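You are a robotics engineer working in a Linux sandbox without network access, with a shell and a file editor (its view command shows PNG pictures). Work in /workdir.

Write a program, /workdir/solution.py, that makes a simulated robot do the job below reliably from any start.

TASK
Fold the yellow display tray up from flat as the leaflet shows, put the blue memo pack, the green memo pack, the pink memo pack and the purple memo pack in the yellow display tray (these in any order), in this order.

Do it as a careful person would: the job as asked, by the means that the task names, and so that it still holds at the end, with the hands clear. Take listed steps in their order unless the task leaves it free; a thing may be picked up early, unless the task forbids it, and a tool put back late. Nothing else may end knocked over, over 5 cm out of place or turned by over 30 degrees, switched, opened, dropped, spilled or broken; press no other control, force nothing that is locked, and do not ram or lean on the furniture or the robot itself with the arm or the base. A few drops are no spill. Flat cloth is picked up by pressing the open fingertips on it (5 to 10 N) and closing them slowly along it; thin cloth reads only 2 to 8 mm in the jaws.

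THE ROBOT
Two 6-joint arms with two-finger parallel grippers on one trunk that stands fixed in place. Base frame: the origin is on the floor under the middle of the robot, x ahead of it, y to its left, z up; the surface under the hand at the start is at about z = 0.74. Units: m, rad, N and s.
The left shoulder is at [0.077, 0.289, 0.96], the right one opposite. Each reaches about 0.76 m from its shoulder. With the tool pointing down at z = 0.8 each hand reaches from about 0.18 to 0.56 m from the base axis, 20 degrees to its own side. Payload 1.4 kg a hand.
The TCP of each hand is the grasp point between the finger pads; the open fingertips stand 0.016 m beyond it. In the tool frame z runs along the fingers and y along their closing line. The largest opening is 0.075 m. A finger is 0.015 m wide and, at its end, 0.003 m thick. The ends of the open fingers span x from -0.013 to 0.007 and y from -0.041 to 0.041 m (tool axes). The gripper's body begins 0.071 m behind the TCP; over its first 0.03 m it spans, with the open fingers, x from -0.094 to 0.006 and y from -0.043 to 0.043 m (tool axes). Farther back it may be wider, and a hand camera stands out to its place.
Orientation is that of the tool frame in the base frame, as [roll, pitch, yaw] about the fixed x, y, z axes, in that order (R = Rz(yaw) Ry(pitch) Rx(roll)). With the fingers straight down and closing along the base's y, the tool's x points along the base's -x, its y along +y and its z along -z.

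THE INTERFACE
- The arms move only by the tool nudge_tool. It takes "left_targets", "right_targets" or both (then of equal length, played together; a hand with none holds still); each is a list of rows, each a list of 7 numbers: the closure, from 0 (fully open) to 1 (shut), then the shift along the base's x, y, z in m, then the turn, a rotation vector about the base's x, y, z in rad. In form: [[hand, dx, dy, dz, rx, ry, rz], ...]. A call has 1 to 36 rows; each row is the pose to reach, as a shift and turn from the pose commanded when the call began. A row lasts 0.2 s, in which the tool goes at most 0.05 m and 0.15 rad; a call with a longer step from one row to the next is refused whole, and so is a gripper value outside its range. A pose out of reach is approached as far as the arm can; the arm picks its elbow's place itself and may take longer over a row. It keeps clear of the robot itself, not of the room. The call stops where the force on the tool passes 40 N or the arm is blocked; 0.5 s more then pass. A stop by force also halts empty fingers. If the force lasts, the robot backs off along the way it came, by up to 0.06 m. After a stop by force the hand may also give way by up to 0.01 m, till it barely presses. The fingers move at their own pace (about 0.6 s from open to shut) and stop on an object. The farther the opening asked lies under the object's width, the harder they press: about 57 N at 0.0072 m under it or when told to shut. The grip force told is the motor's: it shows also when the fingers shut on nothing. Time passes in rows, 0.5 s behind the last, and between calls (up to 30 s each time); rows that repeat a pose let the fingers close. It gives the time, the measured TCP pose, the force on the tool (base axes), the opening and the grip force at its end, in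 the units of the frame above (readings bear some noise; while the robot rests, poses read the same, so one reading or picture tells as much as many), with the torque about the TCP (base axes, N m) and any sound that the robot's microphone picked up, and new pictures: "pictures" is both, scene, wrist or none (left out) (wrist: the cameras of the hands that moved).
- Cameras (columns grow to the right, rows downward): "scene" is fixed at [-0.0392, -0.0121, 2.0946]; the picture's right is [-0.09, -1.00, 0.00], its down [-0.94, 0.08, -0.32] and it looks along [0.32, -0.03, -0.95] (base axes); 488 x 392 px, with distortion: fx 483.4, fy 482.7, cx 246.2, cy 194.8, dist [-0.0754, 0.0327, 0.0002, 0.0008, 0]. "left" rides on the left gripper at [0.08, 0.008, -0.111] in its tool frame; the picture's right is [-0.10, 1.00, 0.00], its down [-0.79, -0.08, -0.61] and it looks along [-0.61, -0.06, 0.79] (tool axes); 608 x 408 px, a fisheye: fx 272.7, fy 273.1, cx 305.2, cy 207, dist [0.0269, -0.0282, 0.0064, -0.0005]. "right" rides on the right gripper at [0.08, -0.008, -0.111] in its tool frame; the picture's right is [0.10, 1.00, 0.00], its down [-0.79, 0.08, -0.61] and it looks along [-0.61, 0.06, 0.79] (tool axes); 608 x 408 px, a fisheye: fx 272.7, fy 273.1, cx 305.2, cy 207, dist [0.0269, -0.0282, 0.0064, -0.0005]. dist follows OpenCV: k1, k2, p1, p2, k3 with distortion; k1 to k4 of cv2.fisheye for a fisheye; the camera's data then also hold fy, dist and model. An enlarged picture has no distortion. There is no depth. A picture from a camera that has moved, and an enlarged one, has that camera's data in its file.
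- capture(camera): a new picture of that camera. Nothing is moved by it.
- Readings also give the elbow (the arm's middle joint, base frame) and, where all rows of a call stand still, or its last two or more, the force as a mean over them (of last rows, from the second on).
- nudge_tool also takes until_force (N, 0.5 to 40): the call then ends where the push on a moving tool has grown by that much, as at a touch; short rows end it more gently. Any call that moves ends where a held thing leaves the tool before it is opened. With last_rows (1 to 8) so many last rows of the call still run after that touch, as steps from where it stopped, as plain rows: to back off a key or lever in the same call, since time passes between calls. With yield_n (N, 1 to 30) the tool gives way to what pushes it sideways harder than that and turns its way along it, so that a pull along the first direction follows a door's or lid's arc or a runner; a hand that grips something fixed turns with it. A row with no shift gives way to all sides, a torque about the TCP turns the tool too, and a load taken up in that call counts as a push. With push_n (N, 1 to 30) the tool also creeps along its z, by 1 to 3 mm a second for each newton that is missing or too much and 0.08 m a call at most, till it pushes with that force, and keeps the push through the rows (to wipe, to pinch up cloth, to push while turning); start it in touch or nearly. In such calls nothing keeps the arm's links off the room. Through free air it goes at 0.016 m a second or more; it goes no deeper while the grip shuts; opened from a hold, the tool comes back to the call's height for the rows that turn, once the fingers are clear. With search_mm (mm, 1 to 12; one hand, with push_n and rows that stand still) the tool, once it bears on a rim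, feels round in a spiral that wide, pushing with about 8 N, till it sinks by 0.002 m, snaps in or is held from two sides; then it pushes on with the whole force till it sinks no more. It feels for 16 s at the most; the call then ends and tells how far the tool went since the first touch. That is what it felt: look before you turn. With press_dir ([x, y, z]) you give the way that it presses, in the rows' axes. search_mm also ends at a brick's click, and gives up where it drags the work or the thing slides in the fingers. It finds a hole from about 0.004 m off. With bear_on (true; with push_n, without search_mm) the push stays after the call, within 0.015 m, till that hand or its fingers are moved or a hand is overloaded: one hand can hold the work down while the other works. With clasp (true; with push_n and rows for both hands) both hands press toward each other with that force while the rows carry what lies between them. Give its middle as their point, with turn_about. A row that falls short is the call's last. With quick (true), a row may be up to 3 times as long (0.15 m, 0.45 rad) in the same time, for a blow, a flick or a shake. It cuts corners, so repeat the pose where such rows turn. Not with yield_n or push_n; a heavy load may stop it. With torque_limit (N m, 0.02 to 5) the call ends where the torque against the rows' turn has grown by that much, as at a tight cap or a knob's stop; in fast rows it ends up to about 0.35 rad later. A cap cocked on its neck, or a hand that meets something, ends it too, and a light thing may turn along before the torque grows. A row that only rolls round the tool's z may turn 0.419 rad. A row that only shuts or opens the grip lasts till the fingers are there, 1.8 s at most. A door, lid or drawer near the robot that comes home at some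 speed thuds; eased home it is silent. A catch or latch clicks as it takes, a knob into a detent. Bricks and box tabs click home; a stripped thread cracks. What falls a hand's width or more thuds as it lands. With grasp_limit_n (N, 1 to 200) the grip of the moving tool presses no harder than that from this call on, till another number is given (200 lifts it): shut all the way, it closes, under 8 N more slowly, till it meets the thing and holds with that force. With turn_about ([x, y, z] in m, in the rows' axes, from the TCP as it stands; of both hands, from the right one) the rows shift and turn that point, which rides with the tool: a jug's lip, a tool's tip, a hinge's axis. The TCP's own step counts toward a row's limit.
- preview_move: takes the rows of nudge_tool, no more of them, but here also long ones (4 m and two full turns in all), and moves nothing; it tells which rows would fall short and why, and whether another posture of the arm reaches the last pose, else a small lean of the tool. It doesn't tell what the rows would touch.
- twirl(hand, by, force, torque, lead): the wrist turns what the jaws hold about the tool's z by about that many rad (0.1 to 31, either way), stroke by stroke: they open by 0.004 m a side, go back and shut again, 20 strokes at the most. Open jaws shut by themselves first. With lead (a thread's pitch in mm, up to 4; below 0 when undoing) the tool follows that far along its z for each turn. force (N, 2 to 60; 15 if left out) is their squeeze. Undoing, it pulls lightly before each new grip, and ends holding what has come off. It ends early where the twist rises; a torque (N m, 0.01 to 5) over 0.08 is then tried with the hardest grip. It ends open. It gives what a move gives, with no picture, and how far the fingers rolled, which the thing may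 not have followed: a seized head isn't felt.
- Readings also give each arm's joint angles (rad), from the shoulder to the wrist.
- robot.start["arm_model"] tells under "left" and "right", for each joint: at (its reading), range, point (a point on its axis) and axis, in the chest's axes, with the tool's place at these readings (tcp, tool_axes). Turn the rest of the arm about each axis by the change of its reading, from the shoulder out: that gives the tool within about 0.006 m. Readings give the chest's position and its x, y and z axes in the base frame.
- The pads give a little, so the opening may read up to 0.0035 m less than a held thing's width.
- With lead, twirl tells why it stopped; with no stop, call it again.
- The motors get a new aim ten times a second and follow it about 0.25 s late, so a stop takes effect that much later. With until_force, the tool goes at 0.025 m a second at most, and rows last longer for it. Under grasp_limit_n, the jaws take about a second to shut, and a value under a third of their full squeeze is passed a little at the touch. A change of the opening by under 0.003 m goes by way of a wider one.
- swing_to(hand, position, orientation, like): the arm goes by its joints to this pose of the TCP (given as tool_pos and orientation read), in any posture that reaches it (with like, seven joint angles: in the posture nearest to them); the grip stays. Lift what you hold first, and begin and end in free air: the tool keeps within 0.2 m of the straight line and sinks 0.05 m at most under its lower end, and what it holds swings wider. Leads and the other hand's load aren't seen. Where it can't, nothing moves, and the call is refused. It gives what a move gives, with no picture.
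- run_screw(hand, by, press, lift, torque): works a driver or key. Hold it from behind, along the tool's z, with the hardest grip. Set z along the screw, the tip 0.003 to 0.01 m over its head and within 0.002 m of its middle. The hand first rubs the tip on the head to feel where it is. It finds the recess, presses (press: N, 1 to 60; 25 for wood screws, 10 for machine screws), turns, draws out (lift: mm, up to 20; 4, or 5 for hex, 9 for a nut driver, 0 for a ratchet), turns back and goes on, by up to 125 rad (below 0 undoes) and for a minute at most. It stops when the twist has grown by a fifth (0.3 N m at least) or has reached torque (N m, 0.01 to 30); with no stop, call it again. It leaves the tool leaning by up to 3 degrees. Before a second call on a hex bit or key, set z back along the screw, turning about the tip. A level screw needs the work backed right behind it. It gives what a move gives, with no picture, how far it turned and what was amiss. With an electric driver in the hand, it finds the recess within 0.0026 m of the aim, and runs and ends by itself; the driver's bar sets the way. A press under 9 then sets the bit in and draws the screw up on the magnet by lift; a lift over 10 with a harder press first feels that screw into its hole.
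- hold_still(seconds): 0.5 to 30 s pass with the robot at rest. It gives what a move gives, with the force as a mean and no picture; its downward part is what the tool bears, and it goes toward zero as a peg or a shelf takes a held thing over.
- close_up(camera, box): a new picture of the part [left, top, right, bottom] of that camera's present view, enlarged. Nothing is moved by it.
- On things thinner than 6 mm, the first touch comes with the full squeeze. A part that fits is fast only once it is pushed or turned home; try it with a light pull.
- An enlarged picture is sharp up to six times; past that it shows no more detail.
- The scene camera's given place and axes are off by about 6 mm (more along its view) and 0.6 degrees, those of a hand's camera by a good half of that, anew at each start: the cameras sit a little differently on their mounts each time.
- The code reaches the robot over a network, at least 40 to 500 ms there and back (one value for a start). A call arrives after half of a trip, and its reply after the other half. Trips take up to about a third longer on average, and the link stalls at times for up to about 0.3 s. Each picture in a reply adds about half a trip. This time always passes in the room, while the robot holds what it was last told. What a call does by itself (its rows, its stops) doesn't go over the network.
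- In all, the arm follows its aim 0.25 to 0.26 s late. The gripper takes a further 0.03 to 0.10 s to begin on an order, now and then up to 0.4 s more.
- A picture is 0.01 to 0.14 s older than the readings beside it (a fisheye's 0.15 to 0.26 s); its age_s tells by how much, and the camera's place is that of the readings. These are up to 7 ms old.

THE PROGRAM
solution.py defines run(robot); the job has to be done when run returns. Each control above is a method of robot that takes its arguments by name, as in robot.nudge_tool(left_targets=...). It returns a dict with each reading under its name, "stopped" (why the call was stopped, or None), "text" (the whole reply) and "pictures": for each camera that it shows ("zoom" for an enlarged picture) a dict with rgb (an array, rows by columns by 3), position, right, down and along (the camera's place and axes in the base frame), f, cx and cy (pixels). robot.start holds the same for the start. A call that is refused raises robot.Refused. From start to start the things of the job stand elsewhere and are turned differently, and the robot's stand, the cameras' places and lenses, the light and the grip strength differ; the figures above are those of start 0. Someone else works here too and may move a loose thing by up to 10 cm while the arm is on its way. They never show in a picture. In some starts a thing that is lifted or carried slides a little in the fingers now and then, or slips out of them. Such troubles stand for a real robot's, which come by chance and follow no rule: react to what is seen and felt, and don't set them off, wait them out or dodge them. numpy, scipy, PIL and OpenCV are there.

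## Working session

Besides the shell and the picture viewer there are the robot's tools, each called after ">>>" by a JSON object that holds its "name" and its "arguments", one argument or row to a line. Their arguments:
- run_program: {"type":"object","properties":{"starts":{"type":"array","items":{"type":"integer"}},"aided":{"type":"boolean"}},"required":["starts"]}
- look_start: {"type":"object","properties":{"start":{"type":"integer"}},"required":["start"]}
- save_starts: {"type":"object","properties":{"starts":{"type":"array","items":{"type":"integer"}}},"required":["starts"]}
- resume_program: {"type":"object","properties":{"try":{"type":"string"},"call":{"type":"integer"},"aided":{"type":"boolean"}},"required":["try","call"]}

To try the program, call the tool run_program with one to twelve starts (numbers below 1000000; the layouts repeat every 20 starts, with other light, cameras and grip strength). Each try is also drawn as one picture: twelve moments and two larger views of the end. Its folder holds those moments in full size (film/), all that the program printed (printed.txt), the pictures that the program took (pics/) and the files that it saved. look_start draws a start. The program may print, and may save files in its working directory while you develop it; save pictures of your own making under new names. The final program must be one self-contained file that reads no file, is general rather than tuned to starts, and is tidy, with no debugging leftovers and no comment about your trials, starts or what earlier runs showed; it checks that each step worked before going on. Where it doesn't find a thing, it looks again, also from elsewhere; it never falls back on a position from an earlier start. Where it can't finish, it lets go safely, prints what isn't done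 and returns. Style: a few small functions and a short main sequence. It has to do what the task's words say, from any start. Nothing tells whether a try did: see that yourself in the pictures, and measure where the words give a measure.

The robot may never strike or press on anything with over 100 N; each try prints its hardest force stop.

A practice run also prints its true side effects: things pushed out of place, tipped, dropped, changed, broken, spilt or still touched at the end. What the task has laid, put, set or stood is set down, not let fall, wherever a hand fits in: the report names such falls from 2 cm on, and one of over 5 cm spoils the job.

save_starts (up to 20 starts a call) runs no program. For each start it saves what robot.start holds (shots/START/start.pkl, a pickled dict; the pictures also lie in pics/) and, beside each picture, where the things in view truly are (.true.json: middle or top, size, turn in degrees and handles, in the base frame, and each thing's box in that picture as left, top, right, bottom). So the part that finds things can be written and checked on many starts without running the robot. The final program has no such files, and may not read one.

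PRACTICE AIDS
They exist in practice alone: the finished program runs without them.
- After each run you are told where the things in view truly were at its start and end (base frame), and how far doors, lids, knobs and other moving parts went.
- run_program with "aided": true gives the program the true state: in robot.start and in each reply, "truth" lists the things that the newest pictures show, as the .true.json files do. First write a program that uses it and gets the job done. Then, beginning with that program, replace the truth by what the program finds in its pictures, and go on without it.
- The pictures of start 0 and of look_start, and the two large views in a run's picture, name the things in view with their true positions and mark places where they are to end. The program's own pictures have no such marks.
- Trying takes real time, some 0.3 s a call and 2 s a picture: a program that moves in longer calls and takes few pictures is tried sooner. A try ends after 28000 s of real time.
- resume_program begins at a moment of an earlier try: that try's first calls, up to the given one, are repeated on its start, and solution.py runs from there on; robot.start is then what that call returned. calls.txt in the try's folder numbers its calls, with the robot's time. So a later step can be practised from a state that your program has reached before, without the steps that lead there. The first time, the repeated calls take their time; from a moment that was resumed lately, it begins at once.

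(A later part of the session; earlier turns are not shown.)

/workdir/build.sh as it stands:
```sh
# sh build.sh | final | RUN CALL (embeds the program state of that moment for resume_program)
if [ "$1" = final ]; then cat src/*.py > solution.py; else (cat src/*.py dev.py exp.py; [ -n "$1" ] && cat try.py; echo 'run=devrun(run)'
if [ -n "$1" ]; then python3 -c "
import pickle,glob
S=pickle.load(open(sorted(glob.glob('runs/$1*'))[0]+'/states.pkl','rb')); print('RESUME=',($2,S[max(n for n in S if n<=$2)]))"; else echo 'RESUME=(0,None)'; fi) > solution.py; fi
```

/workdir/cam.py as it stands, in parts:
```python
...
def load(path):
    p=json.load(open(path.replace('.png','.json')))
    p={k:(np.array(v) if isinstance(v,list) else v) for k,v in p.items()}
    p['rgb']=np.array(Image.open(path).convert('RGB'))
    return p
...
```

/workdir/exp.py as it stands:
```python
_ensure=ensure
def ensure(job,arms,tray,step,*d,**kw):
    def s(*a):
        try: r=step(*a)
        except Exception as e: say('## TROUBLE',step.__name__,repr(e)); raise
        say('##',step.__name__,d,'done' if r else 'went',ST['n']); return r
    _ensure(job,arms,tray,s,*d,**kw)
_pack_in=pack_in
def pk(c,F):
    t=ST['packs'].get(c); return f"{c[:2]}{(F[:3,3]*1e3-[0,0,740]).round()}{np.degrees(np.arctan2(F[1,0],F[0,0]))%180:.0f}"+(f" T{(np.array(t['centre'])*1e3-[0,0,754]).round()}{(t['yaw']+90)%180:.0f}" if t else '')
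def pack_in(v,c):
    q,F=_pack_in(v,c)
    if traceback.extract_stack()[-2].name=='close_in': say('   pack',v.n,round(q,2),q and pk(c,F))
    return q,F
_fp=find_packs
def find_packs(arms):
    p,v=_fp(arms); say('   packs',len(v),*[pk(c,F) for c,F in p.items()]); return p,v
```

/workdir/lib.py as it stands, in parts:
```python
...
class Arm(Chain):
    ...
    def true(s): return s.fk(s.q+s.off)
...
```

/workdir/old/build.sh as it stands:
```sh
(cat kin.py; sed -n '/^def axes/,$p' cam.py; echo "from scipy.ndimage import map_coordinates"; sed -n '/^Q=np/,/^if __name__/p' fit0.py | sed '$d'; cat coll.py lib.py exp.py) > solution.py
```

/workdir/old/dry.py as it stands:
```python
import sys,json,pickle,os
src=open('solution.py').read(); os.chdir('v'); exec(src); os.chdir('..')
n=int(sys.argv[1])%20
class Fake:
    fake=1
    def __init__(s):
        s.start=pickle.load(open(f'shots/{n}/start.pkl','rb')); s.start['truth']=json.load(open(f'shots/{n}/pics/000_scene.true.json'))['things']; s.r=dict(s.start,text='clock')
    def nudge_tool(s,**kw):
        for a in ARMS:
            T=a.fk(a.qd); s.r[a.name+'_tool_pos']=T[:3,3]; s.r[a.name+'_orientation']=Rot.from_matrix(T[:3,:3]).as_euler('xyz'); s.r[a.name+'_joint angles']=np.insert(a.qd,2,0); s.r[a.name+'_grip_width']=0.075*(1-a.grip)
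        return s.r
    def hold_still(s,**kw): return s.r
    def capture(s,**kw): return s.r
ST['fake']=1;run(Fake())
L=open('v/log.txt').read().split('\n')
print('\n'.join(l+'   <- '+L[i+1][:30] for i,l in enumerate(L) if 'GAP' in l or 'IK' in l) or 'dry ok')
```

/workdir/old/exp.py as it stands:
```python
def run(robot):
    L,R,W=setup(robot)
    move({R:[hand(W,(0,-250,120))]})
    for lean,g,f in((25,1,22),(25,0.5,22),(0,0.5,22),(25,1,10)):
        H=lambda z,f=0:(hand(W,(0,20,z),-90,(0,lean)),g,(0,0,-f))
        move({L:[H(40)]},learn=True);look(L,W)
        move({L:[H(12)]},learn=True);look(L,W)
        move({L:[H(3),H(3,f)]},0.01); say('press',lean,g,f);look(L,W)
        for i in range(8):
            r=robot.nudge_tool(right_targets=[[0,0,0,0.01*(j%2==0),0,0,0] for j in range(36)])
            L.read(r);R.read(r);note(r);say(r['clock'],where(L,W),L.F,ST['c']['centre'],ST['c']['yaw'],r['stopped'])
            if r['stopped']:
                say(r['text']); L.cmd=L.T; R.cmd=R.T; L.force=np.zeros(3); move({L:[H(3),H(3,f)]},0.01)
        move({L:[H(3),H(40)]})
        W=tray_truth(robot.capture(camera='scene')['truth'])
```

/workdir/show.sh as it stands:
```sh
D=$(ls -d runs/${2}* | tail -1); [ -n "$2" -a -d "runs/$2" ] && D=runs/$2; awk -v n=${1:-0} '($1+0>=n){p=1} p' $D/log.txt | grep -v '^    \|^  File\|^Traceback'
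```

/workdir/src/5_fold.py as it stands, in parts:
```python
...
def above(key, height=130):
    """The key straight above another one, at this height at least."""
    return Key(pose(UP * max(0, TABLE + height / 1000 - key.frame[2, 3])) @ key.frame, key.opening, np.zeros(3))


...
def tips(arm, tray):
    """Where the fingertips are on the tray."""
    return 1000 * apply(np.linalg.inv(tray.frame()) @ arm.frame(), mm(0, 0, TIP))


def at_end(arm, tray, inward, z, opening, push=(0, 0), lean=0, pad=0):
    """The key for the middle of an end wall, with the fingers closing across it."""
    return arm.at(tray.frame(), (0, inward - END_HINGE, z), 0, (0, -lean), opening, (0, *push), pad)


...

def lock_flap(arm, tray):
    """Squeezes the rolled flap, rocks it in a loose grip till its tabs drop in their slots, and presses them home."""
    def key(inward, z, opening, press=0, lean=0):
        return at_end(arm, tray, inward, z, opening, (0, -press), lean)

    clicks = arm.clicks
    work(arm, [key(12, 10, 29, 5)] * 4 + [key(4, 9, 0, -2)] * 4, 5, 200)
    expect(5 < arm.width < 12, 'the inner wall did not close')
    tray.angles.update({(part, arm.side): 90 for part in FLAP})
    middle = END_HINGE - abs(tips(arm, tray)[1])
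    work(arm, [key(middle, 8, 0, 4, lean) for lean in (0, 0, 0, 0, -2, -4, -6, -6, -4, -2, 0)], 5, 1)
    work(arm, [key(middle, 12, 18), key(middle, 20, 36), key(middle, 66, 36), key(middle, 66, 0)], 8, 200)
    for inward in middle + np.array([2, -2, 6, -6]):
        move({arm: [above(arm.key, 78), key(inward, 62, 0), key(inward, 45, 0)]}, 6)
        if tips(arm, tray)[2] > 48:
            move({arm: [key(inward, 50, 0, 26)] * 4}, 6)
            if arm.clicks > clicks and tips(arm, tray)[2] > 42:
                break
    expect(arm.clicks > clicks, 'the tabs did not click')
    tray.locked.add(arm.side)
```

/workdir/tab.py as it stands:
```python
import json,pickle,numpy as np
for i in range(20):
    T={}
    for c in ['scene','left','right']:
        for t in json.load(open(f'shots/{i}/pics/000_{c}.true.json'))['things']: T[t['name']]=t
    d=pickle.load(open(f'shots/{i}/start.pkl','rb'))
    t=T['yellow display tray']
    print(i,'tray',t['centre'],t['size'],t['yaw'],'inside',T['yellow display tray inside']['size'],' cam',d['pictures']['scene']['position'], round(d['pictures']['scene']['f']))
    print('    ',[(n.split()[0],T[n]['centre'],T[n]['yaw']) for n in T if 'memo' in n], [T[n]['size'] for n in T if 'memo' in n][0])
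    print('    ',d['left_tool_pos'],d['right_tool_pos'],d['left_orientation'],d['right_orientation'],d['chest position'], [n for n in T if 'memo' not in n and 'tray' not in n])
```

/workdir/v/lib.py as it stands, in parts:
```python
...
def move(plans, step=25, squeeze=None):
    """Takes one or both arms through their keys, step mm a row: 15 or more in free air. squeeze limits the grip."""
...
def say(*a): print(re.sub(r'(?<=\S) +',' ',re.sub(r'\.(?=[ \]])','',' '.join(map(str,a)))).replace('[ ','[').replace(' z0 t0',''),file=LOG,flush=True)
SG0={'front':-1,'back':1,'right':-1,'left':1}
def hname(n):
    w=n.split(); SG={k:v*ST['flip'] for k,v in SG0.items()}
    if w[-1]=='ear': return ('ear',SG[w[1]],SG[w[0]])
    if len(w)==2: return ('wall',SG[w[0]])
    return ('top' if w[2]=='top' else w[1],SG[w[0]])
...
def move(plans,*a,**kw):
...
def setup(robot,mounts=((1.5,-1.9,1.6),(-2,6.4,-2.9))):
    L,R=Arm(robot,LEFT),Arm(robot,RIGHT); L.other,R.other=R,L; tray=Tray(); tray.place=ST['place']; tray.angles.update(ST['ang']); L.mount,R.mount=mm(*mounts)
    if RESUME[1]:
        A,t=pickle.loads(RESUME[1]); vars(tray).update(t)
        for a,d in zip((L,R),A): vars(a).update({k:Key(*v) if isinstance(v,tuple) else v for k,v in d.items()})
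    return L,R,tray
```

```bash
cd /workdir && python3 tab.py | head -30; cat dry.py; grep -h "slide_blank:578" runs/054_start0/log.txt | cut -c1-200
```

```text
0 tray [0.369, -0.019, 0.741] [0.236, 0.198, 0.003] -70.0 inside [0.192, 0.171]  cam [-0.0392 -0.0121  2.0946] 483
     [('blue', [0.377, 0.279, 0.754], 156.0), ('green', [0.497, 0.324, 0.754], -128.0), ('pink', [0.265, -0.342, 0.754], 105.0), ('purple', [0.366, -0.422, 0.754], -167.0)] [0.056, 0.085, 0.027]
     [0.3219, 0.0997, 0.9506] [0.3587, -0.165, 0.9506] [-3.133, 0.018, 3.133] [-3.134, 0.002, -3.133] [-0.0001, 0.0001, 0.9599] []
1 tray [0.358, -0.041, 0.741] [0.236, 0.198, 0.003] -86.0 inside [0.192, 0.171]  cam [-0.0277 -0.7134  1.9344] 471
     [('blue', [0.297, 0.305, 0.754], 113.0), ('green', [0.547, 0.327, 0.754], 66.0), ('pink', [0.316, -0.339, 0.754], 38.0), ('purple', [0.487, -0.34, 0.754], -24.0)] [0.056, 0.085, 0.027]
     [0.3273, 0.0864, 0.95] [0.2548, -0.4752, 1.0063] [3.136, 0.023, 3.131] [-3.136, 0.014, 3.124] [0.0001, -0.0, 0.96] []
2 tray [0.411, -0.002, 0.741] [0.236, 0.198, 0.003] -99.0 inside [0.192, 0.171]  cam [ 0.2156 -0.9204  1.6454] 483
     [('blue', [0.431, 0.383, 0.754], 82.0), ('green', [0.429, 0.301, 0.754], -98.0), ('pink', [0.424, -0.312, 0.754], -162.0), ('purple', [0.709, -0.197, 0.754], -114.0)] [0.056, 0.085, 0.027]
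     [0.3094, 0.1334, 0.9504] [0.3584, -0.1636, 0.9503] [3.133, 0.023, 3.128] [3.121, 0.004, -3.129] [0.0, 0.0001, 0.96] []
3 tray [0.361, -0.109, 0.741] [0.236, 0.198, 0.003] -77.0 inside [0.192, 0.171]  cam [0.1515 0.0057 1.8734] 370
     [('blue', [0.441, 0.338, 0.754], 69.0), ('green', [0.562, 0.212, 0.754], -101.0), ('pink', [0.33, -0.443, 0.754], 32.0), ('purple', [0.624, -0.407, 0.754], 26.0)] [0.056, 0.085, 0.027]
     [0.3638, 0.4659, 0.9539] [0.3393, -0.1989, 0.9509] [3.116, 0.014, -3.124] [3.117, 0.005, -3.135] [-0.0, -0.0, 0.96] []
4 tray [0.376, -0.073, 0.741] [0.236, 0.198, 0.003] -107.0 inside [0.192, 0.171]  cam [ 0.1029 -0.3413  1.7519] 395
     [('blue', [0.28, 0.207, 0.754], -105.0), ('green', [0.465, 0.228, 0.754], -39.0), ('pink', [0.328, -0.466, 0.754], -138.0), ('purple', [0.49, -0.456, 0.754], 49.0)] [0.056, 0.085, 0.027]
     [0.2743, 0.015, 0.9524] [0.3368, -0.2519, 0.9751] [-3.136, 0.021, 3.128] [3.137, 0.018, -3.135] [-0.0, 0.0, 0.9601] []
5 tray [0.338, -0.1, 0.741] [0.236, 0.198, 0.003] 80.0 inside [0.192, 0.171]  cam [ 0.1011 -0.7617  1.4753] 438
     [('blue', [0.252, 0.253, 0.754], -101.0), ('green', [0.432, 0.32, 0.754], -21.0), ('pink', [0.258, -0.434, 0.754], -56.0), ('purple', [0.451, -0.444, 0.754], 73.0)] [0.056, 0.085, 0.027]
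     [0.2651, 0.0536, 0.9545] [0.3064, -0.2532, 1.025] [-3.112, 0.002, 3.126] [3.135, 0.016, -3.133] [-0.0001, 0.0002, 0.96] []
6 tray [0.412, -0.182, 0.741] [0.236, 0.198, 0.003] 113.0 inside [0.192, 0.171]  cam [ 0.1458 -0.8241  1.4511] 417
     [('blue', [0.422, 0.198, 0.754], 139.0), ('green', [0.627, 0.207, 0.754], -144.0), ('pink', [0.508, -0.473, 0.754], 4.0), ('purple', [0.695, -0.434, 0.754], 37.0)] [0.056, 0.085, 0.027]
     [0.2958, 0.3969, 0.9492] [0.3116, -0.2437, 0.9503] [3.133, -0.038, -3.128] [3.137, 0.007, -3.133] [-0.0001, -0.0001, 0.9601] []
7 tray [0.352, 0.023, 0.741] [0.236, 0.198, 0.003] -86.0 inside [0.192, 0.171]  cam [ 0.0787 -0.6944  1.413 ] 464
     [('blue', [0.238, 0.399, 0.754], -57.0), ('green', [0.457, 0.378, 0.754], 33.0), ('pink', [0.393, -0.23, 0.754], -83.0), ('purple', [0.536, -0.302, 0.754], -16.0)] [0.056, 0.085, 0.027]
     [0.3589, 0.1667, 0.9501] [0.3231, -0.0861, 0.9504] [3.14, 0.014, 3.128] [3.135, 0.016, -3.122] [-0.0, 0.0, 0.9599] []
8 tray [0.364, 0.115, 0.741] [0.236, 0.198, 0.003] 105.0 inside [0.192, 0.171]  cam [-0.0762 -0.6033  1.9207] 470
     [('blue', [0.366, 0.439, 0.754], 48.0), ('green', [0.598, 0.379, 0.754], 149.0), ('pink', [0.27, -0.272, 0.754], -128.0), ('purple', [0.635, -0.264, 0.754], -159.0)] [0.056, 0.085, 0.027]
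     [0.3196, 0.2357, 1.0176] [0.3153, -0.088, 0.9528] [3.141, 0.009, 3.135] [3.127, -0.021, -3.126] [-0.0002, -0.0002, 0.9601] []
9 tray [0.328, 0.114, 0.741] [0.236, 0.198, 0.003] -104.0 inside [0.192, 0.171]  cam [ 0.1367 -0.081   1.806 ] 436
     [('blue', [0.384, 0.397, 0.754], 33.0), ('green', [0.584, 0.329, 0.754], -97.0), ('pink', [0.272, -0.269, 0.754], 38.0), ('purple', [0.489, -0.351, 0.754], -175.0)] [0.056, 0.085, 0.027]
     [0.3385, 0.2053, 0.9494] [0.3153, -0.1046, 0.9497] [-3.14, 0.009, 3.13] [3.119, 0.004, -3.128] [0.0002, -0.0, 0.96] []
# dry.py home_x [slack wall] : offline reach/gap check of the fold
import sys,json,pickle,os
os.system('cat src/*.py dev.py > v/lib.py'); os.chdir('v'); RESUME=(0,None); exec(compile(open('lib.py').read(),'v/lib.py','exec')); os.chdir('..')
n=10
class Fake:
    Refused=KeyError
    def __init__(s):
        s.start=pickle.load(open(f'shots/{n}/start.pkl','rb')); s.r=dict(s.start,text='clock',stopped=None)
    def nudge_tool(s,**kw):
        for a in ARMS:
            if a.name+'_targets' not in kw: continue
            q=ST['plan'][a];T=a.forward(q)[0]; s.r[a.name+'_tool_pos']=T[:3,3]; s.r[a.name+'_orientation']=Rotation.from_matrix(T[:3,:3]).as_euler('xyz'); s.r[a.name+'_joint angles']=np.insert(q,2,0); s.r[a.name+'_grip_width']=0.075*(1-kw[a.name+'_targets'][-1][0])
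        return s.r
    def capture(s,**kw): return s.r
def expect(c,t):
    if not c and 'reach' in t: ST['far']=ST.get('far',set())|{[f.name for f in traceback.extract_stack()][-5]}
def look(*a): pass
ST['fake']=1; robot=Spy(Fake()); arms=L,R=Arm(robot,LEFT),Arm(robot,RIGHT); L.other,R.other=R,L; tray=Tray(); Tray.find=lambda *a:None
tray.place=tray.home=np.array([float(sys.argv[1]),0,0]); slack=int((sys.argv+[1])[2])
def go(step,*a): step(arms,tray,*a); let_go(arms); survey(arms,tray)
survey(arms,tray)
if slack:
    go(walls_up); tray.angles['wall',slack]=56
    def slack_wall(t): return slack
    for e in(RIGHT,LEFT): go(ears_in,e); tray.angles['wall',slack]=56
    for e in(LEFT,RIGHT): go(end_closed,e)
else:
    for x,y,t in((.21,-.38,0),(.22,-.25,0),(.24,-.52,0),(.71,-.2,0),(.7,-.43,0),(.45,-.15,0),(.3,-.3,0),(.3,-.55,-.6),(.3,-.55,.9),(.3,-.55,1.1),(.52,-.3,1.9),(.52,-.3,1.7),(.44,-.55,0)):
        F=on_table(x,y,t); say('GAP --',x,y,t)
        def pack_in(v,c): return 3,F
        p,V=find_packs(arms)
        if graspable(R,tray,{'pink':F},'pink'): pick_pack(R,p,'pink'); lay_pack(R,tray,(41 if t>1 else -41,-47))
        else: slide_pack(R,p,'pink',np.array([.4,-.4,.74]))
        let_go(arms); survey(arms,tray)
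T=open('v/log.txt').read()
print('\n'.join(l for l in T.split('\n') if 'GAP' in l or 'LIMIT' in l) or 'dry ok',ST.get('far',''))
30 slide_blank:578 L[1 125 4] e[-5 5 1] F[-7 1 14] w0.0 R[-63 -70 4] e[5 -4 1] F[5 -3 9] w0.0 T[352 -2 3] 
31 slide_blank:578 L[1 125 4] e[-5 5 1] F[-5 0 17] w0.0 R[-65 -71 4] e[2 -4 1] F[7 -4 7] w0.0 T[352 -2 3] 
32 slide_blank:578 L[2 125 4] e[-4 5 1] F[-5 1 18] w0.0 R[-65 -70 4] e[2 -4 1] F[3 -8 12] w0.0 T[352 -2 3] 
42 slide_blank:578 L[-20 101 4] e[-8 5 2] F[-8 4 13] w0.0 R[-22 -104 5] e[6 -1 2] F[5 1 8] w0.0 T[351 -1 3] 
43 slide_blank:578 L[-19 102 5] e[-7 5 2] F[-8 2 16] w0.0 R[-26 -107 3] e[3 -4 0] F[5 -2 14] w0.0 T[351 -1 3] 
44 slide_blank:578 L[-18 101 5] e[-6 4 2] F[-9 6 16] w0.0 R[-24 -105 5] e[4 -2 2] F[4 -4 13] w0.0 T[351 -1 3] 
54 slide_blank:578 L[-20 103 4] e[-7 7 1] F[-8 5 15] w0.0 R[-22 -104 5] e[6 -1 2] F[5 1 8] w0.0 T[351 -1 3] 
55 slide_blank:578 L[-19 103 4] e[-7 6 1] F[-6 5 17] w0.0 R[-23 -105 4] e[5 -2 1] F[2 -4 13] w0.0 T[351 -1 3] 
56 slide_blank:578 L[-8 98 5] e[3 1 2] F[-5 7 14] w0.0 R[-28 -108 5] e[-0 -5 2] F[6 -3 12] w0.0 T[354 -6 -1] 
66 slide_blank:578 L[-24 105 4] e[5 -4 1] F[5 -5 8] w0.0 R[-22 -99 5] e[-6 -9 2] F[-5 -8 16] w0.0 T[353 -18 -6] 
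67 slide_blank:578 L[-34 124 4] e[-5 14 1] F[5 -2 9] w0.0 R[-6 -78 6] e[9 11 3] F[-2 -5 11] w0.0 T[359 5 1] 
68 slide_blank:578 L[-33 120 4] e[-3 10 1] F[-2 6 16] w0.0 R[-5 -80 6] e[10 9 3] F[1 -1 10] w0.0 T[359 5 1] Exception ignored on flushing sys.stdout:
BrokenPipeError: [Errno 32] Broken pipe
```

```bash
cd /workdir && for r in 054_start0 054_start6 054_start12 054_start18; do echo == $r; grep "lock_flap\|click\|TROUBLE" runs/$r/log.txt | sed 's/T\[[^]]*\]//; s/[fb]w=[-0-9]* //g; s/[rl][fb]e=[-0-9]* *//g; s/lock_flap//' | cut -c1-130; done
```

```text
== 054_start0
197 :747 L[3 112 8] e[3 -2 -1] F[6 -3 -3] w8.4  lO=90 lT=71 lI=109
  !! 198 nudge_tool ['heard: click, click']
198 :751 L[2 111 5] e[2 -0 -3] F[4 -2 0] w9.5  lO=90 lT=79 lI=101
199 :752 L[2 110 66] e[2 -2 -0] F[0 -1 -2] w0.0  lO=90 lT=79 lI=100
200 :754 L[-1 111 52] e[-1 1 7] F[1 -0 7] w0.0  lO=90 lT=79 lI=100
201 :756 L[0 113 50] e[0 3 0] F[-1 -0 18] w0.0  lO=90 lT=80 lI=99
234 :747 R[4 -113 8] e[3 1 -1] F[4 5 -4] w8.7  rO=90 rT=69 rI=111 lO=90 lT=81 lI=98
235 :751 R[3 -112 8] e[3 0 -0] F[4 3 3] w8.9  rO=90 rT=73 rI=107 lO=90 lT=81 lI=98
236 :752 R[0 -112 66] e[-0 1 0] F[0 0 -2] w0.0  rO=90 rT=77 rI=102 lO=90 lT=81 lI=98
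  !! 237 nudge_tool ['heard: click, click']
237 :754 R[0 -111 54] e[0 -0 9] F[1 -0 8] w0.0  rO=90 rT=81 rI=98 lO=90 lT=81 lI=98
238 :756 R[1 -113 53] e[1 -2 3] F[-1 -1 18] w0.0  rO=89 rT=86 rI=93 lO=90 lT=81 lI=98
== 054_start6
161 :747 L[3 113 7] e[3 -1 -2] F[4 -4 -5] w8.6  z1 t0 lO=90 lT=69 lI=111
162 :751 L[3 112 6] e[3 -1 -2] F[4 -3 2] w8.6  lO=90 lT=72 lI=108
163 :752 L[1 111 67] e[1 -2 1] F[-0 -1 -2] w0.0  lO=90 lT=77 lI=102
  !! 164 nudge_tool ['heard: click, click']
164 :754 L[-2 112 52] e[-2 1 7] F[1 0 8] w0.0  lO=90 lT=81 lI=98
165 :756 L[-1 114 52] e[-0 3 2] F[-2 -0 18] w0.0  lO=90 lT=81 lI=98
198 :747 R[2 -115 11] e[2 -1 2] F[5 3 -3] w8.4  rO=90 rT=70 rI=110 lO=90 lT=81 lI=98
  !! 199 nudge_tool ['heard: click, click']
199 :751 R[2 -115 7] e[1 0 -1] F[3 3 1] w9.5  rO=90 rT=81 rI=100 lO=90 lT=81 lI=98
200 :752 R[-1 -116 66] e[-1 -0 0] F[0 1 -3] w0.0  rO=90 rT=80 rI=99 lO=90 lT=81 lI=98
201 :754 R[-0 -114 51] e[-0 -1 6] F[0 -0 6] w0.0  rO=90 rT=80 rI=99 lO=90 lT=81 lI=98
202 :756 R[-0 -114 50] e[-0 -1 -0] F[-0 -1 17] w0.0  rO=90 rT=82 rI=97 lO=90 lT=81 lI=98
== 054_start12
162 :747 L[4 115 9] e[4 1 -0] F[4 -4 -2] w8.6  lO=90 lT=69 lI=111
163 :751 L[4 114 8] e[4 -1 -0] F[4 -4 4] w8.6  lO=90 lT=71 lI=109
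164 :752 L[0 115 64] e[0 1 -2] F[1 -1 -3] w0.0  z1 t0 lO=90 lT=70 lI=108
165 :754 L[-1 112 53] e[-1 -1 8] F[0 1 8] w0.0  lO=90 lT=70 lI=108
166 :756 L[-1 116 51] e[-1 3 1] F[-1 0 18] w0.0  lO=90 lT=70 lI=108
167 :754 L[-3 116 53] e[-3 -1 8] F[0 -1 10] w0.0  lO=90 lT=70 lI=108
168 :756 L[-3 117 51] e[-3 1 1] F[-1 -1 19] w0.0  lO=90 lT=70 lI=107
169 :754 L[1 111 54] e[1 2 9] F[1 1 9] w0.0  lO=90 lT=70 lI=107
170 :756 L[-0 111 52] e[-0 2 2] F[-0 3 19] w0.0  lO=90 lT=71 lI=106
171 :754 L[-2 121 46] e[-2 0 1] F[-0 -0 2] w0.0  lO=90 lT=70 lI=106
## TROUBLE end_closed Trouble('the tabs did not click')
187 :747 L[1 113 6] e[1 -1 -3] F[4 -4 -3] w8.4  z1 t0 lO=90 lT=70 lI=110
188 :751 L[0 114 5] e[-0 0 -3] F[4 -3 2] w9.2  lO=90 lT=73 lI=107
189 :752 L[2 112 65] e[2 -1 -1] F[1 -2 -2] w0.0  lO=90 lT=76 lI=103
  !! 190 nudge_tool ['heard: click, click']
190 :754 L[-1 112 52] e[-1 0 7] F[0 1 7] w0.0  lO=90 lT=80 lI=98
191 :756 L[-0 114 50] e[-0 3 0] F[-2 -0 17] w0.0  lO=90 lT=82 lI=98
225 :747 R[6 -112 14] e[5 2 5] F[4 5 -3] w8.6  rO=90 rT=71 rI=109 lO=89 lT=82 lI=97
  !! 226 nudge_tool ['heard: click, click']
226 :751 R[5 -111 9] e[5 1 1] F[4 2 2] w9.6  rO=90 rT=81 rI=99 lO=89 lT=82 lI=97
227 :752 R[4 -110 69] e[4 2 3] F[1 0 -2] w0.0  rO=90 rT=81 rI=98 lO=89 lT=82 lI=97
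228 :754 R[-0 -107 54] e[-0 3 9] F[0 -0 7] w0.0  rO=90 rT=81 rI=98 lO=89 lT=82 lI=97
229 :756 R[1 -110 52] e[1 1 2] F[-0 1 16] w0.0  rO=90 rT=83 rI=96 lO=89 lT=82 lI=97
== 054_start18
193 :747 L[2 112 12] e[2 -2 3] F[5 -5 -3] w8.7  lO=90 lT=70 lI=110
  !! 194 nudge_tool ['heard: click, click']
194 :751 L[1 112 7] e[1 -0 -1] F[3 -2 1] w9.7  lO=90 lT=80 lI=100
195 :752 L[2 111 67] e[2 -1 1] F[-0 0 -2] w0.0  lO=90 lT=80 lI=98
196 :754 L[-1 111 50] e[-1 1 5] F[0 0 6] w0.0  lO=90 lT=80 lI=98
197 :756 L[-1 110 49] e[-1 0 -1] F[0 1 17] w0.0  lO=90 lT=81 lI=98
231 :747 R[2 -112 12] e[2 2 3] F[6 4 -4] w8.7  rO=90 rT=71 rI=109 lO=90 lT=81 lI=98
  !! 232 nudge_tool ['heard: click, click']
232 :751 R[2 -112 9] e[2 0 1] F[5 3 0] w9.4  rO=90 rT=80 rI=100 lO=90 lT=81 lI=98
233 :752 R[2 -112 71] e[2 -1 5] F[2 1 -2] w0.0  rO=90 rT=80 rI=99 lO=90 lT=81 lI=98
234 :754 R[-3 -111 53] e[-3 -1 8] F[1 -0 5] w0.0  rO=90 rT=80 rI=99 lO=90 lT=81 lI=98
235 :756 R[-2 -114 52] e[-2 -4 2] F[-1 -0 17] w0.0  rO=90 rT=80 rI=99 lO=90 lT=81 lI=98
## TROUBLE packs_in Trouble('the pack slipped out')
```

```bash
cd /workdir && for r in runs/052* runs/053*; do echo == $r; grep "lock_flap\|click\|TROUBLE\|stopped" $r/log.txt | sed 's/T\[[^]]*\]//; s/[fb]w=[-0-9]* //g; s/[rl][fb]e=[-0-9]* *//g; s/lock_flap//' | grep -v "w[89]\.[0-9]" | cut -c1-130; done; python3 - <<'E'
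import json,glob
t=json.load(open(glob.glob('/workdir/shots/0/pics/*scene*.true.json')[0]))
for x in (t if isinstance(t,list) else t.get('things',t)):
    if 'tray' in x['name'] and ('top' in x['name'] or x['name'].endswith('tray') or 'inner' in x['name']): print(x)
E
python3 - <<'E'
import json,glob
for n in range(20):
    t=json.load(open(glob.glob(f'/workdir/shots/{n}/pics/*scene*.true.json')[0]))
    x=[x for x in (t if isinstance(t,list) else t['things']) if x['name'].endswith('tray')][0]
    print(n,x['centre'][:2],(x['yaw']+180)%180-90,end='; ')
E
```

```text
== runs/052_start0
== runs/052_start1
  !! 59 nudge_tool ['stopped in row 3 (left hand): the force on the tool passed its limit at 40 N (the readings are from after the
  !! 162 nudge_tool ['stopped in row 6 (left hand): the held thing left the tool; the commanded pose is now the measured one']
166 :737 L[2 96 70] e[3 -5 4] F[-0 -0 -2] w0.0  lO=90 lT=80 lI=99
  !! 167 nudge_tool ['heard: click, click']
167 :740 L[2 96 63] e[3 -4 1] F[-0 1 -4] w0.0  lO=89 lT=92 lI=87
190 :737 R[2 -109 66] e[2 -0 0] F[1 0 -3] w0.0  rO=90 rT=78 rI=101 lO=89 lT=92 lI=87
  !! 191 nudge_tool ['heard: click, click']
191 :740 R[-1 -105 60] e[-0 1 -2] F[-0 -1 -3] w0.0  rO=89 rT=82 rI=97 lO=89 lT=92 lI=87
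== runs/052_start10
  !! 188 nudge_tool ['stopped in row 5 (right hand): the force on the tool passed its limit at 40 N (the readings are from after t
## TROUBLE end_closed Trouble('the flap did not roll over')
  !! 195 nudge_tool ['stopped in row 2 (left hand): the held thing left the tool; the commanded pose is now the measured one']
212 :737 L[1 111 66] e[1 0 0] F[-1 -1 -2] w0.0  z1 t0 lO=90 lT=79 lI=100
  !! 213 nudge_tool ['heard: click, click']
213 :740 L[0 109 60] e[0 -0 -2] F[0 1 -3] w0.0  z1 t0 lO=90 lT=80 lI=98
236 :737 R[-1 -115 65] e[-1 -2 -1] F[1 0 -2] w0.0  rO=90 rT=79 rI=100 lO=90 lT=81 lI=98
  !! 237 nudge_tool ['heard: click, click']
237 :740 R[-3 -110 60] e[-3 0 -2] F[0 -2 -3] w0.0  rO=89 rT=88 rI=91 lO=90 lT=81 lI=98
== runs/052_start3
  !! 96 nudge_tool ['stopped in row 4 (left hand): the force on the tool passed its limit at 40 N (the readings are from after the
189 :737 L[-2 114 65] e[-2 1 -1] F[-1 0 -2] w0.0  lO=90 lT=77 lI=102
  !! 190 nudge_tool ['heard: click, click']
190 :740 L[-0 111 61] e[-0 -1 -1] F[1 -0 -2] w0.0  lO=89 lT=90 lI=89
  !! 210 nudge_tool ['stopped in row 6 (right hand): the held thing left the tool; the commanded pose is now the measured one']
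214 :737 R[2 -113 65] e[2 -1 -1] F[0 0 -2] w0.0  z1 t0 rO=90 rT=77 rI=102 lO=89 lT=90 lI=89
  !! 215 nudge_tool ['heard: click, click']
215 :740 R[1 -111 60] e[1 -1 -2] F[-0 1 -2] w0.0  z1 t0 rO=90 rT=80 rI=98 lO=89 lT=90 lI=89
== runs/053_start0
== runs/053_start18
  !! 116 nudge_tool ['stopped in row 5 (right hand): the force on the tool passed its limit at 40 N (the readings are from after t
## TROUBLE walls_up Trouble('the tray is not where it was')
## TROUBLE walls_up Trouble('the ear is not between the fingers')
## TROUBLE walls_up Trouble('the ear is not between the fingers')
## TROUBLE walls_up Trouble('the ear is not between the fingers')
== runs/053_start2
## TROUBLE walls_up Trouble('a pose was out of reach')
== runs/053_start6
## TROUBLE walls_up Trouble('a pose was out of reach')
  !! 155 nudge_tool ['stopped in row 6 (right hand): the force on the tool passed its limit at 40 N (the readings are from after t
  !! 158 nudge_tool ['stopped in row 22 (right hand): the held thing left the tool; the commanded pose is now the measured one']
## TROUBLE walls_up Trouble('the ear slipped')
== runs/053_start7
## TROUBLE walls_up Trouble('the ear is not between the fingers')
  !! 203 nudge_tool ['stopped in row 5 (left hand): the held thing left the tool; the commanded pose is now the measured one']
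207 :741 L[-0 112 63] e[-0 1 -3] F[-0 -0 -3] w0.0  lO=90 lT=80 lI=99
  !! 208 nudge_tool ['heard: click, click']
208 :743 L[-0 108 53] e[-0 -3 8] F[1 0 9] w0.0  lO=90 lT=82 lI=98
209 :745 L[-1 111 60] e[-1 1 -2] F[-0 1 -3] w0.0  lO=90 lT=82 lI=98
210 :743 L[-2 105 54] e[-2 -1 9] F[1 2 10] w0.0  lO=90 lT=82 lI=97
211 :745 L[0 109 60] e[0 2 -2] F[-0 0 -3] w0.0  lO=89 lT=82 lI=97
212 :743 L[-1 100 46] e[-1 -3 1] F[1 1 2] w0.0  lO=90 lT=82 lI=97
213 :745 L[2 104 61] e[2 1 -1] F[-0 0 -3] w0.0  lO=89 lT=82 lI=97
248 :741 R[1 -111 67] e[1 3 1] F[1 0 -2] w0.0  rO=90 rT=79 rI=100 lO=89 lT=82 lI=97
  !! 249 nudge_tool ['heard: click, click']
249 :743 R[-3 -114 53] e[-3 -1 8] F[0 0 8] w0.0  rO=90 rT=80 rI=98 lO=89 lT=82 lI=97
250 :745 R[2 -113 60] e[2 -0 -2] F[-1 0 -3] w0.0  rO=90 rT=80 rI=98 lO=89 lT=82 lI=97
251 :743 R[-0 -111 54] e[-0 -1 9] F[1 -1 8] w0.0  rO=90 rT=81 rI=98 lO=89 lT=82 lI=97
252 :745 R[3 -108 62] e[3 1 -0] F[0 -1 -2] w0.0  rO=90 rT=81 rI=98 lO=89 lT=82 lI=97
253 :743 R[-0 -106 53] e[-0 -1 8] F[1 -2 6] w0.0  rO=90 rT=81 rI=98 lO=89 lT=82 lI=97
254 :745 R[3 -105 62] e[2 -0 -0] F[0 -1 -3] w0.0  rO=90 rT=81 rI=98 lO=89 lT=82 lI=97
{'name': 'yellow display tray', 'centre': [0.369, -0.019, 0.741], 'size': [0.236, 0.198, 0.003], 'yaw': -70.0, 'tilt': 0, 'foot_top_z': [0.74, 0.743], 'box': [184, 166, 284, 258]}
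{'name': 'yellow display tray left wall top', 'centre': [0.311, 0.141, 0.741], 'moves': 'turns', 'axis': [0.94, 0.34, 0.0], 'pivot': [0.312, 0.137, 0.741], 'now': 0.0, 'shut_open': [90.0, 0.0], 'box': [168, 207, 193, 265]}
{'name': 'yellow display tray left inner wall', 'centre': [0.301, 0.166, 0.741], 'handles': [[0.296, 0.181, 0.741]], 'moves': 'turns', 'axis': [0.94, 0.34, 0.0], 'pivot': [0.309, 0.144, 0.741], 'now': 0.0, 'shut_open': [90.0, 0.0], 'box': [151, 209, 191, 271]}
{'name': 'yellow display tray right wall top', 'centre': [0.428, -0.178, 0.741], 'moves': 'turns', 'axis': [-0.94, -0.34, 0.0], 'pivot': [0.426, -0.175, 0.741], 'now': 0.0, 'shut_open': [90.0, 0.0], 'box': [271, 163, 301, 216]}
{'name': 'yellow display tray right inner wall', 'centre': [0.437, -0.203, 0.741], 'handles': [[0.442, -0.218, 0.741]], 'moves': 'turns', 'axis': [-0.94, -0.34, 0.0], 'pivot': [0.429, -0.181, 0.741], 'now': 0.0, 'shut_open': [90.0, 0.0], 'box': [282, 179, 314, 215]}
0 [0.369, -0.019] 20.0; 1 [0.358, -0.041] 4.0; 2 [0.411, -0.002] -9.0; 3 [0.361, -0.109] 13.0; 4 [0.376, -0.073] -17.0; 5 [0.338, -0.1] -10.0; 6 [0.412, -0.182] 23.0; 7 [0.352, 0.023] 4.0; 8 [0.364, 0.115] 15.0; 9 [0.328, 0.114] -14.0; 10 [0.407, -0.028] 15.0; 11 [0.387, 0.013] 27.0; 12 [0.377, -0.125] 1.0; 13 [0.34, -0.095] -3.0; 14 [0.366, -0.047] 4.0; 15 [0.367, 0.12] -16.0; 16 [0.447, 0.046] -20.0; 17 [0.307, -0.121] -19.0; 18 [0.474, -0.104] 28.0; 19 [0.382, -0.085] 4.0; 
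```

```bash
cd /workdir && cat > try.py <<'E'
def run(robot):
    L,R,tray=setup(robot); arm=L
    def key(inward, z, opening=0, press=0, lean=0, side=0):
        return at_end(arm, tray, inward, z, opening, (side, -press), lean)
    for inward,press,side in ((6,26,0),(6,36,0),(9,26,0),(9,36,0),(11,36,0),(9,36,5),(9,36,-5)):
        say('try',inward,press,side)
        move({arm: [above(arm.key, 78), key(inward, 62), key(inward, 45)]}, 6)
        if tips(arm, tray)[2] > 48:
            move({arm: [key(inward, 50, 0, press,0,side)] * 4}, 6)
    move({arm: [above(arm.key, 90)]},6)
E
sh build.sh 054_start6 164
```

```text
(no output)
```

>>> {"name": "resume_program", "arguments": {
  "try": "054_start6",
  "call": 164,
  "aided": true
}}

```text
start 6: the program ran to its end; ended at 544 s after 18 calls; force stops 0; side effects: display front is still touched; picture: runs/055_start6/film.png
truly, at the start (base frame, m): yellow display tray middle [0.412, -0.182, 0.741], turned 113.0 degrees; blue memo pack middle [0.422, 0.198, 0.754], turned 139.0 degrees; yellow display tray inside top [0.408, -0.184, 0.743], turned 113.0 degrees; green memo pack middle [0.627, 0.207, 0.754], turned -144.0 degrees; pink memo pack middle [0.508, -0.473, 0.754], turned 4.0 degrees; purple memo pack middle [0.695, -0.434, 0.754], turned 37.0 degrees; yellow display tray back wall middle [0.299, -0.231, 0.741], turned to 0.0 degrees (shut 90.0, open 0.0); yellow display tray left back ear middle [0.364, -0.377, 0.741], turned to 0.0 degrees (shut 90.0, open 0.0); yellow display tray left outer wall middle [0.468, -0.313, 0.741], turned to 0.0 degrees (shut 90.0, open 0.0); yellow display tray right back ear middle [0.237, -0.084, 0.741], turned to 0.0 degrees (shut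 90.0, open 0.0); yellow display tray left wall top middle [0.479, -0.338, 0.741], turned to 0.0 degrees (shut 90.0, open 0.0); yellow display tray right outer wall middle [0.355, -0.052, 0.741], turned to 0.0 degrees (shut 90.0, open 0.0); yellow display tray left inner wall middle [0.49, -0.363, 0.741], turned to 0.0 degrees (shut 90.0, open 0.0); yellow display tray right wall top middle [0.344, -0.026, 0.741], turned to 0.0 degrees (shut 90.0, open 0.0); yellow display tray front wall middle [0.525, -0.133, 0.741], turned to 0.0 degrees (shut 90.0, open 0.0); yellow display tray right inner wall middle [0.334, -0.002, 0.741], turned to 0.0 degrees (shut 90.0, open 0.0)
truly, at the end (base frame, m): yellow display tray middle [0.343, 0.001, 0.742], turned 91.0 degrees; blue memo pack middle [0.42, 0.358, 0.754], turned 139.0 degrees; yellow display tray inside top [0.339, 0.001, 0.743], turned 91.0 degrees; green memo pack middle [0.627, 0.207, 0.754], turned -144.0 degrees; pink memo pack middle [0.508, -0.473, 0.754], turned 4.0 degrees; purple memo pack middle [0.695, -0.434, 0.754], turned 37.0 degrees; yellow display tray right wall top middle [0.342, 0.117, 0.789], turned to 94.7 degrees (shut 90.0, open 0.0); yellow display tray right inner wall middle [0.342, 0.113, 0.765], turned to 84.4 degrees (shut 90.0, open 0.0); yellow display tray right outer wall middle [0.342, 0.12, 0.766], turned to 89.4 degrees (shut 90.0, open 0.0); yellow display tray front wall middle [0.443, 0.003, 0.766], turned to 87.7 degrees (shut 90.0, open 0.0); yellow display tray left front ear middle [0.4, -0.119, 0.766], turned to 82.1 degrees (shut 90.0, open 0.0); yellow display tray right back ear middle [0.286, 0.116, 0.767], turned to 89.7 degrees (shut 90.0, open 0.0); yellow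 display tray right front ear middle [0.397, 0.117, 0.766], turned to 89.7 degrees (shut 90.0, open 0.0); yellow display tray left outer wall middle [0.345, -0.141, 0.742], turned to 0.3 degrees (shut 90.0, open 0.0); yellow display tray left wall top middle [0.345, -0.168, 0.742], turned to -0.1 degrees (shut 90.0, open 0.0); yellow display tray back wall middle [0.242, 0.0, 0.766], turned to 85.8 degrees (shut 90.0, open 0.0)
truly, parts that move: yellow display tray back wall turns from 90 (shut) to 0 (open) degrees: 0 at the start, 0 to 135.8 on the way, 85.8 at the end; yellow display tray left back ear turns from 90 (shut) to 0 (open) degrees: 0 at the start, -10.4 to 144.4 on the way, 78.1 at the end; yellow display tray left outer wall turns from 90 (shut) to 0 (open) degrees: 0 at the start, 0 to 0.6 on the way, 0.3 at the end; yellow display tray right back ear turns from 90 (shut) to 0 (open) degrees: 0 at the start, -10.4 to 145.4 on the way, 89.7 at the end; yellow display tray left wall top turns from 90 (shut) to 0 (open) degrees: 0 at the start, -0.2 to 0 on the way, -0.1 at the end; yellow display tray right outer wall turns from 90 (shut) to 0 (open) degrees: 0 at the start, 0 to 90.5 on the way, 89.4 at the end; yellow display tray left inner wall turns from 90 (shut) to 0 (open) degrees: 0 at the start, 0 to 0.2 on the way, 0.1 at the end; yellow display tray right wall top turns from 90 (shut) to 0 (open) degrees: 0 at the start, 0 to 99.1 on the way, 94.7 at the end
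```

```bash
cd /workdir && cat > c.sh <<'E'
sed 's/T\[[^]]*\]//; s/[fb]w=[-0-9]* //g; s/[rl][fb]e=[-0-9]* *//g; s/ (the readings.*//' | cut -c1-140
E
sh show.sh | sh c.sh
```

```text
try 6 26 0
168 run:1208 L[-1 112 52] e[-1 0 7] F[-0 1 7] w0.0  lO=90 lT=81 lI=98
169 run:1210 L[-1 114 51] e[-1 2 1] F[-1 -2 19] w0.0  lO=90 lT=81 lI=98
try 6 36 0
170 run:1208 L[-2 113 52] e[-2 1 7] F[1 0 6] w0.0  lO=90 lT=81 lI=98
171 run:1210 L[-2 114 50] e[-2 2 -0] F[-3 -0 28] w0.0  lO=89 lT=86 lI=93
try 9 26 0
172 run:1208 L[-1 107 52] e[-1 -2 7] F[1 2 8] w0.0  lO=89 lT=86 lI=93
173 run:1210 L[1 110 51] e[1 1 1] F[0 -1 18] w0.0  lO=89 lT=87 lI=92
try 9 36 0
174 run:1208 L[-3 108 52] e[-3 -1 7] F[-0 2 8] w0.0  lO=89 lT=89 lI=90
175 run:1210 L[-1 112 50] e[-1 3 0] F[-1 -1 27] w0.0  lO=89 lT=93 lI=86
try 11 36 0
176 run:1208 L[-3 107 51] e[-3 1 6] F[1 1 7] w0.0  lO=90 lT=95 lI=84
177 run:1210 L[-2 109 49] e[-2 2 -1] F[-3 1 28] w0.0  lO=90 lT=95 lI=84
try 9 36 5
178 run:1208 L[-1 109 51] e[-1 0 6] F[0 -1 6] w0.0  lO=89 lT=95 lI=84
179 run:1210 L[-3 106 50] e[-2 -3 -0] F[-1 4 27] w0.0  lO=90 lT=94 lI=85
try 9 36 -5
180 run:1208 L[-1 111 51] e[-1 1 6] F[-0 -0 7] w0.0  lO=89 lT=94 lI=85
181 run:1210 L[-3 114 48] e[-3 4 -2] F[-1 -5 26] w0.0  lO=89 lT=95 lI=84
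182 run:1211 L[1 109 75] e[1 0 1] F[0 -1 -3] w0.0  z1 t0 lO=89 lT=95 lI=84
```

```bash
cd /workdir && sh show.sh 268 054_start18 | head -32 | sed 's/[rl][OTI]=[-0-9]* *//g'| sh c.sh; echo; grep -n "raise_flap" runs/054_start18/log.txt | sh c.sh; cat runs/054_start18/printed.txt; ls runs/054_start18
```

```text
270 pick_pack:930 R[-3 -270 85] e[-9 -2 -3] F[-1 -1 1] w75.0  
271 close_in:899 R[37 -437 108] e[3 1 2] F[-5 3 -1] w75.0  
   pack 272 2.68 pi[393 -422 0]109 109
273 close_in:899 R[30 -428 60] e[-2 1 -0] F[-0 -0 2] w75.0  
   pack 274 2.73 pi[396 -422 0]109 109
275 pick_pack:932 R[36 -426 10] e[1 2 2] F[-1 -1 2] w75.0  
276 pick_pack:934 R[35 -429 9] e[-1 -1 1] F[-1 1 4] w55.2  
  !! 277 nudge_tool ['stopped in row 8 (right hand): the held thing left the tool; the commanded pose is now the measured one']
278 pick_pack:936 R[41 -430 78] e[5 -1 -0] F[3 -3 -1] w0.0  
279 lay_pack:958 R[41 -40 73] e[0 6 -5] F[-5 -4 -1] w0.0  
## TROUBLE packs_in Trouble('the pack slipped out')
280 let_go:560 L[40 354 254] e[0 -1 -0] F[-4 -1 -2] w20.0 R[40 -38 71] e[-1 2 -2] F[-5 -5 0] w20.0  
281 let_go:561 L[40 357 254] e[0 2 0] F[-2 -1 -2] w20.0 R[43 -39 78] e[2 1 -6] F[0 0 -3] w20.0  
282 survey:540 L[-44 164 169] e[-2 2 -1] F[-1 1 1] w0.0 R[66 -175 165] e[1 1 -5] F[5 3 1] w0.0  
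   fit [283, 284] l 425 321 d [-1.3 0.3 0.2] [368 5 -1] off [0 1.2 -0.6 1.5 1.4 3.9] dr [1 -7 -2 -3 0 3]
   fit [283, 284] l 423 311 d [-0.2 0.2 -0.1] [368 5 -2] off [0.1 1.2 -0.6 1.4 1.3 3.8] dr [1 -7 -2 -3 0 3]
285 find_packs:834 L[-84 315 251] e[3 2 1] F[1 0 -2] w0.0 R[-66 -328 246] e[2 -1 -4] F[4 0 2] w0.0  
288 find_packs:834 L[28 353 248] e[-3 -4 -2] F[-4 -1 -2] w0.0 R[52 -361 248] e[-1 2 -2] F[-5 1 -3] w0.0  
   packs 4 bl[408 53 -12]87 88 gr[694 293 -12]174 T[674 278 0]173 pi[395 -428 -5]111 T[393 -427 0]110 pu[591 -468 -7]120 T[586 -464 0]119
291 pick_pack:930 R[11 -264 84] e[1 0 -4] F[0 -0 2] w74.7  
292 close_in:899 R[44 -432 106] e[4 0 1] F[-4 2 -0] w74.7  
   pack 293 2.67 pi[393 -423 2]109 110
294 close_in:899 R[35 -424 60] e[-2 3 -2] F[-0 -1 3] w74.7  
   pack 295 2.69 pi[395 -423 2]111 110
296 pick_pack:932 R[44 -426 12] e[3 1 1] F[1 -1 2] w74.7  
297 pick_pack:934 R[44 -428 13] e[3 -1 2] F[3 -0 1] w55.4  
298 pick_pack:936 R[42 -429 77] e[1 -3 -3] F[0 -0 -5] w55.4  
299 lay_pack:958 R[39 -45 76] e[-2 2 -2] F[-6 -6 -1] w55.4  
   fit [300] r 61 51 d [4.5 -2.5 -4.6] [365 5 -1] off [0.7 -0.4 0.1 -0.6 0.5 0.7]
301 lay_pack:961 R[40 -48 15] e[-1 -1 4] F[0 -0 10] w55.2  
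302 lay_pack:963 R[41 -46 70] e[-0 1 -0] F[0 -0 -2] w66.2  
## packs_in () went 302

153:155 raise_flap:704 L[48 220 47] e[-2 -1 -1] F[-0 1 1] w39.8  
155:157 raise_flap:706 L[50 222 20] e[-0 1 0] F[1 -1 2] w39.8 R[102 -65 47] e[-3 -1 0] F[0 1 -2] w2.8  z15 t10 
156:158 raise_flap:707 L[47 190 31] e[-3 2 -3] F[5 2 -3] w39.8  z15 t10 lO=2
157:159 raise_flap:708 L[54 65 101] e[3 -17 3] F[-4 2 -1] w39.8  
158:160 raise_flap:709 L[51 203 133] e[1 -1 0] F[-1 -1 -2] w39.8  
170:171 raise_flap:704 L[50 222 46] e[-0 1 -2] F[0 0 1] w39.8  
172:173 raise_flap:706 L[51 221 21] e[1 -0 0] F[-0 -1 2] w39.8 R[103 -63 46] e[0 -1 -1] F[-0 -0 -2] w2.8  z15 t10 
173:174 raise_flap:707 L[46 190 29] e[-4 2 -5] F[5 1 -3] w39.8  z15 t10 lO=4
174:175 raise_flap:708 L[49 75 100] e[-1 -8 1] F[-5 4 1] w40.0  lO=90 lT=9 lI=7
175:176 raise_flap:709 L[50 203 133] e[0 -1 0] F[0 -0 -3] w39.8  lO=45
210:208 raise_flap:704 R[49 -221 47] e[-1 1 -1] F[0 0 1] w39.8  z1 t0 lO=90 lT=81 lI=98
212:210 raise_flap:706 R[51 -222 20] e[1 -1 0] F[-0 -1 2] w39.8 L[110 60 47] e[5 2 -0] F[0 -1 -3] w2.1  z19 t5 lO=90 lT=81 lI=98
213:211 raise_flap:707 R[47 -191 29] e[-2 -3 -4] F[4 -1 -2] w40.0  z20 t6 rO=4 rT=2 lO=90 lT=81 lI=98
214:212 raise_flap:708 R[50 -82 100] e[-0 0 1] F[-6 -6 1] w40.3  z1 t0 rO=90 rT=11 rI=9 lO=90 lT=81 lI=98
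215:213 raise_flap:709 R[52 -204 133] e[2 -1 0] F[-0 1 -2] w39.8  rO=46 lO=90 lT=81 lI=98
calls.txt
film
film.png
log.txt
pics
printed.txt
solution.py
states.pkl
views.pkl
```

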